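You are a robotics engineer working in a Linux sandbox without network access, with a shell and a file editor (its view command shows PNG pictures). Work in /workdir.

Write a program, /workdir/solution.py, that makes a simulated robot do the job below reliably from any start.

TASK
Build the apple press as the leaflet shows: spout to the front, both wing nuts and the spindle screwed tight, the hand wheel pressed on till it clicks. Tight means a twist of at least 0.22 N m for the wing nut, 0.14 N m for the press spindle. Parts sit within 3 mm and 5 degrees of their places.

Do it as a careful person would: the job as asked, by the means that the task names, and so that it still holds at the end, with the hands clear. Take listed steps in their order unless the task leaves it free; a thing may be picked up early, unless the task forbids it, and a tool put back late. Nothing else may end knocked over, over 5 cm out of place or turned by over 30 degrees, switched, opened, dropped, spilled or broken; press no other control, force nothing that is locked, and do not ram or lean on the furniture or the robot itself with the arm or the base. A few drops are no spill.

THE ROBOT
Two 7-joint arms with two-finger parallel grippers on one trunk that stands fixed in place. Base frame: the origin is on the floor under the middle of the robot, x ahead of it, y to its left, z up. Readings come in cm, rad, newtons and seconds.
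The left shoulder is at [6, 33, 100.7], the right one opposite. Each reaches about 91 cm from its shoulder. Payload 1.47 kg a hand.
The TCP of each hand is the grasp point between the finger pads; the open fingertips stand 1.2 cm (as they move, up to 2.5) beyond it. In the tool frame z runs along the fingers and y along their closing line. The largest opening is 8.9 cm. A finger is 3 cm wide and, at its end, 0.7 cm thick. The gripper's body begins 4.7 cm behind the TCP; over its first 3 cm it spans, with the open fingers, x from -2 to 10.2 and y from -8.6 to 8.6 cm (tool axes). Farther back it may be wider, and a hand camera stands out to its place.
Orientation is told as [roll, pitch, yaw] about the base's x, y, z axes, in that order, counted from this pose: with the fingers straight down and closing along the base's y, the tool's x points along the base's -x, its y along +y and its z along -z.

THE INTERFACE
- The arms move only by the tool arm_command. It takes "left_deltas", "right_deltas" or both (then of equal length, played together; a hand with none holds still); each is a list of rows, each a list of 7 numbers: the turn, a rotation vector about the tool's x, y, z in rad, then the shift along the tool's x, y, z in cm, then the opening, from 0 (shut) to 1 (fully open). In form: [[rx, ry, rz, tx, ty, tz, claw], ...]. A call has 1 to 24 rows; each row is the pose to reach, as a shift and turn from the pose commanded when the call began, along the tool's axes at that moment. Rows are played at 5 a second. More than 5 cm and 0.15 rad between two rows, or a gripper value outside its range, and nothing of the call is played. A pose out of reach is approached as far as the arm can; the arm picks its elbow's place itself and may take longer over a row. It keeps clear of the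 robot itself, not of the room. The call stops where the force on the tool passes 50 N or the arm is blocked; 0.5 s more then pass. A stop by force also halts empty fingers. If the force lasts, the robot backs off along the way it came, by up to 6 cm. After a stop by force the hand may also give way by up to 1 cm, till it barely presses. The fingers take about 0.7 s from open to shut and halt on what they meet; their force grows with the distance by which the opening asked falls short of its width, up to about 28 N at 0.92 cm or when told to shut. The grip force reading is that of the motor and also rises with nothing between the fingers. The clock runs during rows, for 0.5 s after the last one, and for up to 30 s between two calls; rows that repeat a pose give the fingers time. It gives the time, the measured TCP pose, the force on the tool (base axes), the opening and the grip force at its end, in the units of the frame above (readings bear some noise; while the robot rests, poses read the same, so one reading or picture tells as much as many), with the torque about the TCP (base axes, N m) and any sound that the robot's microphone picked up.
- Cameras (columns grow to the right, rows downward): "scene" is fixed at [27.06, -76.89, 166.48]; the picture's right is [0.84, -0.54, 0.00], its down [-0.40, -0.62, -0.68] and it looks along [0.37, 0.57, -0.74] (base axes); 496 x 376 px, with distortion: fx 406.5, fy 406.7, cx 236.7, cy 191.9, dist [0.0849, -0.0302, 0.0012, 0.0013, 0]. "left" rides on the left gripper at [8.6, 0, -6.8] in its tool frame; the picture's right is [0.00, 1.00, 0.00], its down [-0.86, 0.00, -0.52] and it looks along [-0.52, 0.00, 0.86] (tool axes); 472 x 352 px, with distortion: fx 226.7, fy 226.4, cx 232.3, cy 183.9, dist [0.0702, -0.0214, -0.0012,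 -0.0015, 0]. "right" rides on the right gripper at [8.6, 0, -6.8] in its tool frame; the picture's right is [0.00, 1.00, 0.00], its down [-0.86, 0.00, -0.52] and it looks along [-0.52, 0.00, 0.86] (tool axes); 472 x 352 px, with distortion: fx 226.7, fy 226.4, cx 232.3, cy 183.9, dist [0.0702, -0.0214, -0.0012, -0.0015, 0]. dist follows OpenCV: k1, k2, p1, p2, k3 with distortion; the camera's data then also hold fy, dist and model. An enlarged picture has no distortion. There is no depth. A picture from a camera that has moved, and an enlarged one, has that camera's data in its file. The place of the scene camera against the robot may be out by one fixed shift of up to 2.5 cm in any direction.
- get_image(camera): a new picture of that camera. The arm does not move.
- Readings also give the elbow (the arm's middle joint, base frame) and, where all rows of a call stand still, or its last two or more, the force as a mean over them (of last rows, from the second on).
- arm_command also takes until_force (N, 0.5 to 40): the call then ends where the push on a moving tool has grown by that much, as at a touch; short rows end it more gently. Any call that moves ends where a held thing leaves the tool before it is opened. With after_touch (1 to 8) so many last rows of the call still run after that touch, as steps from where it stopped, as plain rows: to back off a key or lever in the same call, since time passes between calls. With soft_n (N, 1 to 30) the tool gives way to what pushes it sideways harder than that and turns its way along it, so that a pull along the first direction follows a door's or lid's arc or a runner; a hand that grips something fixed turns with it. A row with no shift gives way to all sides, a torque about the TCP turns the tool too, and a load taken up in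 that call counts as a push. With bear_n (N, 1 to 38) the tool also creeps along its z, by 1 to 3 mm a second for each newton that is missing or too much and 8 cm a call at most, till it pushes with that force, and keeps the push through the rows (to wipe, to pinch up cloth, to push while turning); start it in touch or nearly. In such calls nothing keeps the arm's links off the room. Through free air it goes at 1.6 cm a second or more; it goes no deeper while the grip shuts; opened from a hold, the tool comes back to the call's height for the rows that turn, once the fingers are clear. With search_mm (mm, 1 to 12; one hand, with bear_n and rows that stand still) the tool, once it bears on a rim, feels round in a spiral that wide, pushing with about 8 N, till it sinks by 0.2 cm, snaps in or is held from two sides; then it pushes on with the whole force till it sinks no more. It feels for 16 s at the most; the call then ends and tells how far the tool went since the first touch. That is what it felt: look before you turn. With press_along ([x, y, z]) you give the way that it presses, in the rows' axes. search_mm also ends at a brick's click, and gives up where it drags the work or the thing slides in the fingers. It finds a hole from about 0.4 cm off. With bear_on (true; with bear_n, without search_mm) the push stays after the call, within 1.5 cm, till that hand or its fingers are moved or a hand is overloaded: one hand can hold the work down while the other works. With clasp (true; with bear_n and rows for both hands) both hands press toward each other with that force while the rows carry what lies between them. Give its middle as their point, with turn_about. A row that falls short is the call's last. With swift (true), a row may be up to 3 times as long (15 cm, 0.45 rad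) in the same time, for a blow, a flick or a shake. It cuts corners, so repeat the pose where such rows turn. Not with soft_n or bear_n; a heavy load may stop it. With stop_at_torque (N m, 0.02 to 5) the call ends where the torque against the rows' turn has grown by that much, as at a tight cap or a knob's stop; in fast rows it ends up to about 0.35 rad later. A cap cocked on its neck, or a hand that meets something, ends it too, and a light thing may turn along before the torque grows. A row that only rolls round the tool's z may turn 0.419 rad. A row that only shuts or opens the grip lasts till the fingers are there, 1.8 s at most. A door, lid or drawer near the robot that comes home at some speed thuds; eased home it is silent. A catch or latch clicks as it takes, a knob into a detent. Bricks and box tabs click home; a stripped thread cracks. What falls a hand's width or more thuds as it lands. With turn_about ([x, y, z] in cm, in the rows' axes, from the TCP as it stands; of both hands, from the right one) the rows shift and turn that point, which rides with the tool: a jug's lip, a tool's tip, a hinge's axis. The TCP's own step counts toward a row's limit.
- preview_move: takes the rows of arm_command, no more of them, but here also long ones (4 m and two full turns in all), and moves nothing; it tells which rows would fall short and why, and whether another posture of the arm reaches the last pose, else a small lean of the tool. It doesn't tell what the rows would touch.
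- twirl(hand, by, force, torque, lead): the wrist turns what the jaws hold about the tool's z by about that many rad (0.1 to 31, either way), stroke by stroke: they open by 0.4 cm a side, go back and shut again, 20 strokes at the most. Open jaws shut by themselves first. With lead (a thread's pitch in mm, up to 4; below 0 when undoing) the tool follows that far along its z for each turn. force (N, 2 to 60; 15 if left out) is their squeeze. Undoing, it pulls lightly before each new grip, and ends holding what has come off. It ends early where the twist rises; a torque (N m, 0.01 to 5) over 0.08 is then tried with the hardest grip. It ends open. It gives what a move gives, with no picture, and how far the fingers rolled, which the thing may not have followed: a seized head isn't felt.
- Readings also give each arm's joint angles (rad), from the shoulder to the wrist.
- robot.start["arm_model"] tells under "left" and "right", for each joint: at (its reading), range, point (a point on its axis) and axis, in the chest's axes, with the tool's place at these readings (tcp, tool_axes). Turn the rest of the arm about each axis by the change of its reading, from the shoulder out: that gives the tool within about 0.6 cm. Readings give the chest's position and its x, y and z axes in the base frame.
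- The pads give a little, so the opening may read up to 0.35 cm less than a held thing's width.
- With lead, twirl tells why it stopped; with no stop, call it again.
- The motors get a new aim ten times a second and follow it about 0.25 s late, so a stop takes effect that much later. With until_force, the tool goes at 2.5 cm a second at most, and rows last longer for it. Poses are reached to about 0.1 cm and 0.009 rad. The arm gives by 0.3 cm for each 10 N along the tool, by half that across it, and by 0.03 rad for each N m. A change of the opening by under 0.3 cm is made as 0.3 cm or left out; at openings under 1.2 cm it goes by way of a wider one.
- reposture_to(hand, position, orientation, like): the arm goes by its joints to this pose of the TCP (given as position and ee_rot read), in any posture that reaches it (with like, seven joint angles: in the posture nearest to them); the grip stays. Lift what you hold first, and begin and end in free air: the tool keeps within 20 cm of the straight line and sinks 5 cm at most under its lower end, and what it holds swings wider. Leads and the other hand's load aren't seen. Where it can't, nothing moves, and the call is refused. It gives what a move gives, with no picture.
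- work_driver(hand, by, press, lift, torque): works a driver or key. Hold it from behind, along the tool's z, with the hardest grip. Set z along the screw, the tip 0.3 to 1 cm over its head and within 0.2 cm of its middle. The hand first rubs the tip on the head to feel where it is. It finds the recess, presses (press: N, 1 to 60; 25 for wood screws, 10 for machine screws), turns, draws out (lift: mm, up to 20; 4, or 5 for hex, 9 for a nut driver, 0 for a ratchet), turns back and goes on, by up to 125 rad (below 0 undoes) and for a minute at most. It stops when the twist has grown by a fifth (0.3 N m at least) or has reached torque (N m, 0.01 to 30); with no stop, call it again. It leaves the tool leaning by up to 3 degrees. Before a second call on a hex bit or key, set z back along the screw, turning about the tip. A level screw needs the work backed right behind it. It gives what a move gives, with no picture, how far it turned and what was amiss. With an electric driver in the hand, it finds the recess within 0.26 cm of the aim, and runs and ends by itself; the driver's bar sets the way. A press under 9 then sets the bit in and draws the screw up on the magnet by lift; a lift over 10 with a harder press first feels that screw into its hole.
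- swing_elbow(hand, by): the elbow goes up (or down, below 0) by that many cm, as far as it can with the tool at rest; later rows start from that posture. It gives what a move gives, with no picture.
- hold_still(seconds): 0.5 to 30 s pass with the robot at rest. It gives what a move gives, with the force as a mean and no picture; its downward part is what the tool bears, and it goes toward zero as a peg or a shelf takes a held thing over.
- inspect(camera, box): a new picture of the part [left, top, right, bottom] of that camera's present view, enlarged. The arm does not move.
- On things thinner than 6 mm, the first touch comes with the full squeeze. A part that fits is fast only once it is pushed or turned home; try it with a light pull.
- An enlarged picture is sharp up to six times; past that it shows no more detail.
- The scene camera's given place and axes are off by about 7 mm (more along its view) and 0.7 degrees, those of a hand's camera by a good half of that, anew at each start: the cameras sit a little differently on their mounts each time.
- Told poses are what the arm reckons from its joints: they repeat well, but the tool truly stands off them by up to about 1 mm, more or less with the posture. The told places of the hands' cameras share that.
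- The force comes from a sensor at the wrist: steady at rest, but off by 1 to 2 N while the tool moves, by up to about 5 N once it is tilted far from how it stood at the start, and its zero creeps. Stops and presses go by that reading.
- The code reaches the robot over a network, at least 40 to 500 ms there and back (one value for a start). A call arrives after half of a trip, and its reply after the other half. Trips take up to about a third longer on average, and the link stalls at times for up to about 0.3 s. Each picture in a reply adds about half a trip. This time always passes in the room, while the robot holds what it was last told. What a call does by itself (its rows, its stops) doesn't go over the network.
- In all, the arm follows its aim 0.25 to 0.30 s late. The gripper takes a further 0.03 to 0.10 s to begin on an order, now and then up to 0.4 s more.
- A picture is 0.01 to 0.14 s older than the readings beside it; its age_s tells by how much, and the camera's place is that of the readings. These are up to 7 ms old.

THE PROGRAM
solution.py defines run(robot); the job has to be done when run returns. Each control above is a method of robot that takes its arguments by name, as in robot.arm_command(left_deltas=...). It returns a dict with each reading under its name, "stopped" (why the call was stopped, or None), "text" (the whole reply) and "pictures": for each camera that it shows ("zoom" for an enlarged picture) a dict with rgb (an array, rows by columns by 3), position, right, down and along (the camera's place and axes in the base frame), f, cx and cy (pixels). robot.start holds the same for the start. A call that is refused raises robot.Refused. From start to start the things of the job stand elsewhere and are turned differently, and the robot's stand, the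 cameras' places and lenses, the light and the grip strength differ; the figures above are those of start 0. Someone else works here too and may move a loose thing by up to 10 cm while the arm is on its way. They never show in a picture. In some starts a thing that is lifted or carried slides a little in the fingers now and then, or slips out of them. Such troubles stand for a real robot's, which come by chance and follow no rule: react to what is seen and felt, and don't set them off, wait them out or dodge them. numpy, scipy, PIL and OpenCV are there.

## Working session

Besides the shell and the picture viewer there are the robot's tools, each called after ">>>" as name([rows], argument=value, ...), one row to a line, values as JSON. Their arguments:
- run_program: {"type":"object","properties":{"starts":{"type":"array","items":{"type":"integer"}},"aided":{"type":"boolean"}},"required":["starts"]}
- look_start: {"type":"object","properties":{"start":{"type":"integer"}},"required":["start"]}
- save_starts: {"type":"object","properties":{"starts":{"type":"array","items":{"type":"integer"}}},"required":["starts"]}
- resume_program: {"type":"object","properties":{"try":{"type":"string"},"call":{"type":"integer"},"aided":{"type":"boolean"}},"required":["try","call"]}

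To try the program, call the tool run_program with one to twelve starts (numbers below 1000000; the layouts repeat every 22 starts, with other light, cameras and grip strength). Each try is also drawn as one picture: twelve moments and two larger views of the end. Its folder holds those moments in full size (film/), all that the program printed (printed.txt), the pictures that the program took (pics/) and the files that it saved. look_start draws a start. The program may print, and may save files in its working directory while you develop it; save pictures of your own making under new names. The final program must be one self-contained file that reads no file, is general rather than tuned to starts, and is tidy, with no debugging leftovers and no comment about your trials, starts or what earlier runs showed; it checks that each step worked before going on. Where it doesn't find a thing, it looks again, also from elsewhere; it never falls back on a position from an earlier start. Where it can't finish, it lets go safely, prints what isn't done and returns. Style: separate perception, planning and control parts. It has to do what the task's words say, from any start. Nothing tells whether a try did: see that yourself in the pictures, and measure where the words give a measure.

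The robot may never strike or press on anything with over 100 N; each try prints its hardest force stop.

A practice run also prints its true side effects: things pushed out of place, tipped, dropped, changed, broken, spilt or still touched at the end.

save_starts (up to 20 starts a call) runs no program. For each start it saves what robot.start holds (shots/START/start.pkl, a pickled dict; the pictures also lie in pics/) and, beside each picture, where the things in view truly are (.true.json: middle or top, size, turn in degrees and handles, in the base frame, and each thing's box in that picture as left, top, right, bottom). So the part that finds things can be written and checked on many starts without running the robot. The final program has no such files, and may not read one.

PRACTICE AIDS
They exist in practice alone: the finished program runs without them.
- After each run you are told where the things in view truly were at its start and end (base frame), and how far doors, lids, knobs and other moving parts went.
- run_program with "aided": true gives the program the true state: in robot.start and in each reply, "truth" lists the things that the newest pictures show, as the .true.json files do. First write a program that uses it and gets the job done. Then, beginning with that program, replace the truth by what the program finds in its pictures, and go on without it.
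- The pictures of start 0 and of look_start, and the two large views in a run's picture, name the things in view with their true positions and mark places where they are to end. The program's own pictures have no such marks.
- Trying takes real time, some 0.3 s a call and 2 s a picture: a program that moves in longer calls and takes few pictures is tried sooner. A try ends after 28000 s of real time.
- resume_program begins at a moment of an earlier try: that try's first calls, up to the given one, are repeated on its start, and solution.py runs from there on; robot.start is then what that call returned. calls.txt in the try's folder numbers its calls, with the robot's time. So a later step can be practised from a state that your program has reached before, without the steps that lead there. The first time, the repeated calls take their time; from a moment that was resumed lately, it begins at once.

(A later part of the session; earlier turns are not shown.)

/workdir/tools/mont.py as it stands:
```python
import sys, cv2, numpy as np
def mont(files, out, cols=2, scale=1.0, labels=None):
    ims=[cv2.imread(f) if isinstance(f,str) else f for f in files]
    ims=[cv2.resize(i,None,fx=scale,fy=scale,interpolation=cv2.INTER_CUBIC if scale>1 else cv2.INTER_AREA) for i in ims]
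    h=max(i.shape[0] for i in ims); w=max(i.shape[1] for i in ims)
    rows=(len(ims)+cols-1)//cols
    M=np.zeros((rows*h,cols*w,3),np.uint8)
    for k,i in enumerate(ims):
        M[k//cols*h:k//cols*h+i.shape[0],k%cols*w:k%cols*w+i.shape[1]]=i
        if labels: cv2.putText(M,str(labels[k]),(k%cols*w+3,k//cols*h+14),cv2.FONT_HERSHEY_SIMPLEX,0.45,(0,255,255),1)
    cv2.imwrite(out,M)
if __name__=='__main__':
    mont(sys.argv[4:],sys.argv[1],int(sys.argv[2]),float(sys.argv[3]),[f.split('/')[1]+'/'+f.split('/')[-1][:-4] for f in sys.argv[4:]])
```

```bash
cd /workdir; ./fl 025_start0 187 188; ./fl 025_start0 207 208; for c in 154 177 188 200 216; do ./fl 025_start2 $c $((c+1)); done;  for c in 159 171 183 195; do ./fl 025_start3 $c $((c+1)); done; W=150 ./lg 025_start2 219 240 | grep "routable\|grasp";  W=150 ./lg 025_start3 198 220 | grep "routable\|grasp"; python3 tools/mont.py /tmp/m.jpg 3 1 runs/025_start0/o0174* runs/025_start0/o0190* runs/025_start2/o0152*
```

```text
[187] t485.1 l n17 [0. 0. 0. -0. -0.008 5. 0.45 ] -> [82.1 15.63 77.37] [0.002 0.394 2.736] w3.99 F[0.5 0.8 -0.2] T[-0.13 0.08 -0.07] g0.0
[188] t486.8 l n3 [0. 0. 0. 0. 0. 0. 0.] -> [82.08 15.6 77.39] [0.002 0.394 2.736] w1.56 F[-0.1 0.1 0.0] T[-0.16 0.1 -0.05] g28.1
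[207] t533.5 l n17 [0. 0. 0. -0. 0.002 5. 0.45 ] -> [72.43 18.61 77.3] [0.002 0.262 -2.621] w3.99 F[0.5 1.0 -0.2] T[-0.14 0.07 -0.03] g0.1
[208] t535.2 l n3 [0. 0. 0. 0. 0. 0. 0.] -> [72.42 18.62 77.3] [0.005 0.262 -2.622] w1.56 F[0.2 1.4 0.1] T[-0.24 0.07 -0.06] g28.1
[154] t379.8 l n17 [0. 0. 0. -0. 0. 5. 0.45] -> [76.82 19.07 77.35] [-0.002 0.131 2.906] w4.14 F[0.5 -0.1 -0.1] T[-0.01 0.05 0.0] g0.1
[155] t381.4 l n3 [0. 0. 0. 0. 0. 0. 0.] -> [76.84 19.06 77.48] [-0.002 0.132 2.906] w0.0 F[1.0 -0.5 2.5] T[0.03 0.03 0.01] g21.6
[177] t432.9 l n17 [0. 0. 0. -0. -0.001 5. 0.45 ] -> [76.68 25.45 77.29] [0.002 0.128 2.921] w3.99 F[0.4 -0.6 0.0] T[0.08 0.06 0.01] g0.1
[178] t434.8 l n3 [0. 0. 0. 0. 0. 0. 0.] -> [76.68 25.45 77.44] [0.002 0.129 2.922] w0.0 F[0.2 -0.4 2.4] T[0.06 0.02 0.0] g21.8
[188] t456.7 l n17 [0. 0. 0. -0. -0. 5. 0.45] -> [77.03 25.7 77.3] [0.005 0.131 1.876] w3.95 F[0.3 -0.9 -0.3] T[0.12 0.05 -0.01] g0.0
[189] t458.3 l n3 [0. 0. 0. 0. 0. 0. 0.] -> [77.07 25.71 77.45] [0.003 0.131 1.876] w0.0 F[0.7 -0.4 2.2] T[0.09 0.03 0.0] g21.6
[200] t487.1 l n3 [0. 0. 0. 0. 0. 0. 0.] -> [76.65 25.59 77.43] [0.002 -0.128 -1.272] w0.0 F[0.8 -0.5 2.2] T[0.09 0.03 0.0] g22.2
[201] t488.7 l n3 [0. 0. 0. 0. 0. 0. 0.45] -> [76.58 25.53 77.36] [0.002 -0.128 -1.272] w3.99 F[0.2 -0.7 0.5] T[0.07 0.03 -0.01] g0.0
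[216] t522.5 l n17 [0. 0. 0. -0. -0. 5. 0.45] -> [78.6 25.41 77.39] [-0.002 0.258 2.906] w4.03 F[0.3 -0.4 -0.1] T[0.05 0.04 0.01] g0.0
[217] t524.1 l n3 [0. 0. 0. 0. 0. 0. 0.] -> [78.68 25.42 77.69] [-0.002 0.26 2.906] w0.0 F[-0.6 -1.0 3.9] T[0.06 0.1 0.02] g22.5
[159] t425.4 l n17 [0. 0. 0. -0. -0.003 5. 0.45 ] -> [77.51 18.9 77.26] [-0.003 0.129 2.529] w4.16 F[0.2 -0.1 0.0] T[0.01 0.03 0.01] g0.0
[160] t427.4 l n3 [0. 0. 0. 0. 0. 0. 0.] -> [77.53 18.89 77.46] [-0.003 0.131 2.529] w0.0 F[-0.9 0.2 3.1] T[0.01 0.07 0.01] g21.5
[171] t452.0 l n17 [-0. 0. 0.002 0.016 0.016 5.002 0.45 ] -> [77.52 18.55 77.32] [0.002 0.131 -2.707] w4.0 F[0.4 -0.2 0.3] T[0.02 0.07 0.02] g0.1
[172] t454.0 l n3 [0. 0. 0. 0. 0. 0. 0.] -> [77.52 18.53 77.45] [0.003 0.131 -2.707] w0.0 F[0.5 -0.5 2.8] T[0.07 0.08 0.02] g22.0
[183] t482.9 l n17 [0. 0. 0. 0. -0.003 5. 0.45 ] -> [77.37 18.79 77.32] [-0.003 -0.129 0.442] w3.96 F[0.5 -0.5 0.0] T[0.06 0.09 0.02] g0.1
[184] t484.7 l n3 [0. 0. 0. 0. 0. 0. 0.] -> [77.38 18.77 77.43] [-0.005 -0.131 0.442] w0.0 F[0.5 -0.3 2.7] T[0.0 0.06 0.01] g22.1
[195] t518.0 l n17 [0. 0. 0. 0. 0.001 5. 0.45 ] -> [77.33 19.85 77.33] [0.002 -0.132 -1.138] w3.96 F[0.0 0.2 0.0] T[-0.02 0.01 0.01] g0.1
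[196] t520.0 l n3 [0. 0. 0. 0. 0. 0. 0.] -> [77.32 19.87 77.47] [0.002 -0.134 -1.138] w0.0 F[0.9 -0.3 2.4] T[0.04 0.02 0.0] g22.0
[222] routable pan c4.4 left w1.6 t15>15 [78.42 25.56 74.04] y-103.5 t0.0 -> [64.58 -10.2 75.33] y-79.1 t0.0 base
[230] grasp pan sup 0.86 n367 tool-frame [-0.035 -0.003 0.005] [0.01 0.11 0.09] w 1.52 err [-0.03 -0.16 -0.01] yaw 0.2 
[234] grasp pan sup 0.86 n365 tool-frame [-0.013 -0.001 0.005] [-0. 0.07 0.03] w 1.52 err [-0.18 -0.14 0.05] yaw 0.7 
[240] routable disc c1.1 right w3.2 t8>8 [80.25 -32.47 74.04] y-178.4 t0.0 -> [64.45 -10.2 75.71] y-169.4 t0.0 pan
[207] routable pan c4.3 left w1.6 t15>15 [78.64 20.09 74.04] y-95.3 t0.0 -> [64.12 -8.52 75.33] y-81.8 t0.0 base
[215] grasp pan sup 0.79 n364 tool-frame [-0.004 -0.016 0.005] [0.04 0.06 0.44] w 1.52 err [-0.02 0.08 0.03] yaw -1.1 
[219] grasp pan sup 0.75 n364 tool-frame [-0.006 -0.002 0.003] [-0.01 0.01 0.] w 1.52 err [-0.02 0. 0.03] yaw -1.0 
```

View /tmp/m.jpg

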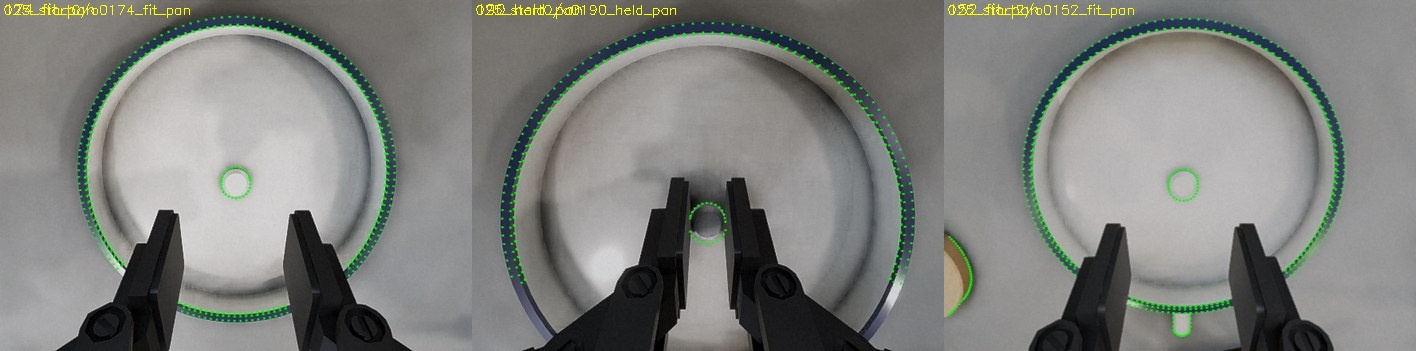

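```bash
cd /workdir; ./tb 025_start0 3 | tail -32; ./tb 025_start1 5 | cut -c1-160
```

```text
[179] TROUBLE Lost('the pan could not be gripped') ['carry:2226', 'take:2156', 'grip:2152', 'back_off:2146']
--
[521] ===== first wing nut cpu 223
[521] routable nut c1.0 right w4.5 t0>0 [58.91 -33.69 74.91] y90.1 t90.0 -> [53.03 -57.44 74.91] y60.0 t90.0 None
[524] refit nut sup 0.57 n278 [-0.018 0.065 0.] [-0. 0. -4.82] 
[529] TROUBLE Lost('the nut could not be gripped') ['carry:2226', 'take:2156', 'grip:2152', 'back_off:2146']
--
[534] ===== first wing nut cpu 248
[534] routable nut c10.2 right w4.5 t30>60 [59.25 -33.52 74.91] y101.3 t90.0 -> [67.75 -23.1 90.7] y102.7 t0.0 base
[538] refit nut sup 0.49 n297 [0.116 -0.167 0.] [-0. 0. 2.57] 
[543] TROUBLE Lost('the nut could not be gripped') ['carry:2226', 'take:2156', 'grip:2152', 'back_off:2146']
--
[557] ===== first wing nut cpu 268
[557] routable nut c1.1 right w4.5 t0>0 [57.91 -33.82 74.91] y-27.6 t90.0 -> [53.03 -57.44 74.91] y-120.0 t90.0 None
[561] refit nut sup 0.57 n278 [0.169 -0.075 0.] [-0. 0. -1.62] 
[566] TROUBLE Lost('the nut could not be gripped') ['carry:2226', 'take:2156', 'grip:2152', 'back_off:2146']
--
[576] {} -> stops so far: 1, the hardest at 50 N | stopped in row 1: the force on the tool passed its limit at 50 N (the readings are from after the stop); t
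[577] {} -> stops so far: 1, the hardest at 50 N
[578] {} -> stops so far: 1, the hardest at 50 N
[578] TROUBLE Lost('the nut could not be gripped') ['carry:2226', 'take:2156', 'grip:2152', 'back_off:2146']
--
[588] {} -> stops so far: 1, the hardest at 50 N | stopped in row 3: the held thing left the tool; the commanded pose is now the measured one
[589] {} -> stops so far: 1, the hardest at 50 N
[590] {} -> stops so far: 1, the hardest at 50 N
[590] TROUBLE Lost('the nut could not be gripped') ['carry:2226', 'take:2156', 'grip:2152', 'back_off:2146']
--
[609] {} -> stops so far: 1, the hardest at 50 N
[610] {} -> stops so far: 1, the hardest at 50 N
[611] {} -> stops so far: 1, the hardest at 50 N
[611] TROUBLE Lost('the nut could not be gripped') ['carry:2226', 'take:2156', 'grip:2152', 'back_off:2146']
[611] END SystemExit() ['run:2601', 'go_on:2421', 'attempt:2406', 'work_on:2581']
[321] refit base sup 0.67 n524 [-0.005 0.008 0.] [0. 0. -0.04] err [0.02 0.05 0.03] yaw 0.5 
[321] ===== juice pan cpu 95
[321] routable pan c4.8 left w1.6 t22>22 [81.69 10.45 73.98] y-92.6 t0.0 -> [67.02 -16.65 75.27] y-86.5 t0.0 base
[325] refit pan sup 0.01 n506 [0.014 -0.016 0.] [-0. -0. 0.24] err [-1.29 -9.2 -0.02] yaw 0.6 
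[325] sight NOT SEEN pan
[325] TROUBLE Lost('the pan is not where it was') ['carry:2226', 'take:2156', 'grip:2149', 'reach_for:2133']
--
[353] routable disc c1.3 right w3.2 t15>15 [81.21 -37.19 73.98] y-179.5 t0.0 -> [67.05 -16.8 75.7] y-176.6 t0.0 pan
[361] refit disc sup 0.85 n408 [-0.295 -0.073 0.] [0. 0. -0.12] err [0.01 0.04 -0.02] yaw 0.3 
[366] grasp disc sup 0.89 n335 tool-frame [0.049 -0.01 -0.007] [0.04 -0.09 0.26] w 3.2 err [0.07 0.09 -0.06] yaw 0.1 
[367] {} -> stopped in row 8: the held thing left the tool; the commanded pose is now the measured one
[367] NOT ARRIVED right [80.31 -37.34 87.11] y0.1 t165.2 [0.054 0.072 10.974] [-0.17 -0.22 0.2] q0 [-0.077 0.986 0.023 1.114 0.002 0.784 -0.07] q [-0.077 0.897 
[367] TROUBLE Lost('the disc slipped') ['pass_through:1777', 'follow:1767', 'rows:1761', 'call:1755']
--
[539] lower stave proud 1.24 [0.072 0.081 1.236] [0.15 -0.08 -0.55] [0.5 -1.2 0.5] [0.07 0.07 0.05] err [0.14 -1.23 -0.03] yaw 1.1 (true tilt 20)
[540] {'bear_n': 8.0, 'search_mm': 3, 'press_along': [-0.5658154514887133, 0.007228636556603777, 0.8245002253912097]} -> the right tool went since the first tou
[540] seek [53.33 19.26 75.07] y96.3 t1.1[0.2 -3.4 9.1] [0.28 0.11 0.06]
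[542] grasp stave sup 0.88 n74 tool-frame [0.002 -0.016 0.002] [0.02 0.03 0.26] w 0.8 err [0.14 -1.31 -0.05] yaw 1.2 (true tilt 21)
[543] refit rack sup 0.17 n36 [-0.248 0.632 -0.] [0. 0. 0.] 
[543] TROUBLE Lost('the rack is not where it was') ['put:2213', 'insert:2191', 'aim:2171', 'check_host:2091']
--
[594] study stave True [59.37 19.8 74.58] y92.6 t0.0
[596] refit rack sup 0.67 n146 [-0.391 0.701 0.] [0. 0. -1.11] 
[596] ===== stave 6 cpu 191
[596] routable stave c2.1 right w0.8 t8>8 [59.49 15.55 74.58] y-87.2 t0.0 -> [71.18 -19.88 76.31] y-132.7 t0.0 disc
[603] refit stave sup 0.91 n97 [-0.006 0.908 0.] [-0. -0. -0.] err [0.09 -0.14 0.03] yaw 0.8 
[603] TROUBLE Trouble('the stave stands otherwise than was planned for') ['carry:2226', 'take:2156', 'grip:2149', 'reach_for:2136']
--
[655] uf5.0 row 12: TOUCH
[656] uf5.0 row 5: TOUCH
[656] lower stave proud 0.79 [0. -0.113 0.791] [-0.26 0.37 -0.34] [0.7 -1.4 0.3] [0.1 0.07 0.06] err [0.01 0.57 0.28] yaw 0.7 (true tilt 23)
[657] {'bear_n': 8.0, 'search_mm': 3, 'press_along': [0.6157028175359408, -0.0027568338399318725, 0.7879736292195835]} -> the right tool went since the first to
[657] seek [59.45 17.12 75.11] y94.1 t0.3[1.2 -4. 9.3] [0.06 0.04 0.06]
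[658] TROUBLE Trouble('the stave did not go in') ['g:2562', 'fit_part:2372', 'bring:2235', 'carry:2229']
--
[679] routable stave c5.6 right w0.8 t30>60 [67.63 18.19 75.58] y-162.4 t90.0 -> [53.34 11.5 74.64] y93.0 t0.0 rack
[684] refit stave sup 0.97 n112 [0.02 0.249 0.] [0. -0. -0.11] err [0.01 0.22 -0.02] yaw -79.5 (true tilt 90)
[689] grasp stave sup 0.88 n60 tool-frame [-0.04 0.042 -0.011] [-0.01 -0.11 -0.42] w 0.8 err [0.03 0.23 0.01] yaw 36.5 (true tilt 90)
[696] grasp stave sup 0.89 n60 tool-frame [-0.01 0.002 -0.096] [0. -0.54 -0.01] w 0.8 err [0.05 0.12 -0.08] yaw -0.1 
[697] refit rack sup 0.32 n72 [-0.468 0.442 0.] [0. 0. 0.05] 
[697] TROUBLE Lost('the rack is not where it was') ['put:2213', 'insert:2191', 'aim:2171', 'check_host:2091']
--
[726] {'bear_n': 8.0, 'search_mm': 3, 'press_along': [-0.3836684035601904, 0.0017340566730093805, 0.9234693006034486]} -> the right tool went since the first to
[726] seek [71.02 -20.2 76.43] y47.1 t1.4[0.1 0.5 0.9] [0.09 0.06 0.03]
[730] refit stave sup 0.97 n97 [0.01 -0.01 0.] [0. -0. -0.19] err [0.07 0.04 0.07] yaw 0.1 
[730] fit_part misfit [0.01 -0.01 -0.] [0. -0. -0.19]
[730] ===== stave 7 cpu 237
[730] TROUBLE Trouble('no way to move the stave') ['bring:2235', 'carry:2225', 'g:2562', 'routable:1470']
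[730] END SystemExit() ['run:2601', 'go_on:2421', 'attempt:2406', 'work_on:2581']
```

```bash
cd /workdir && ls && wc -l src/*.py dev/*.py && ls runs | tail -20
```

```text
__pycache__
build.sh
dev
exp
fl
lg
pics
res.sh
runs
shots
solution.py
src
start0
tb
tools
v
v_old
   259 src/a_geometry.py
   231 src/b_parts.py
   299 src/c_fitting.py
   243 src/d_finding.py
   105 src/e_kinematics.py
   549 src/f_planning.py
   207 src/g_control.py
   209 src/h_lookout.py
   192 src/i_handling.py
   147 src/j_assembly.py
    39 dev/_m.py
     2 dev/_state.py
    21 dev/e1.py
    21 dev/e2.py
   145 dev/hooks.py
    12 dev/t1.py
    18 dev/t2.py
  2699 total
009_start4
010_start4
011_start4
012_start4
013_start4
014_start4
015_start4
016_start4
017_start4
018_start4
019_start4
020_start4
021_start4
022_start4
023_start4
024_start4
025_start0
025_start1
025_start2
025_start3
```

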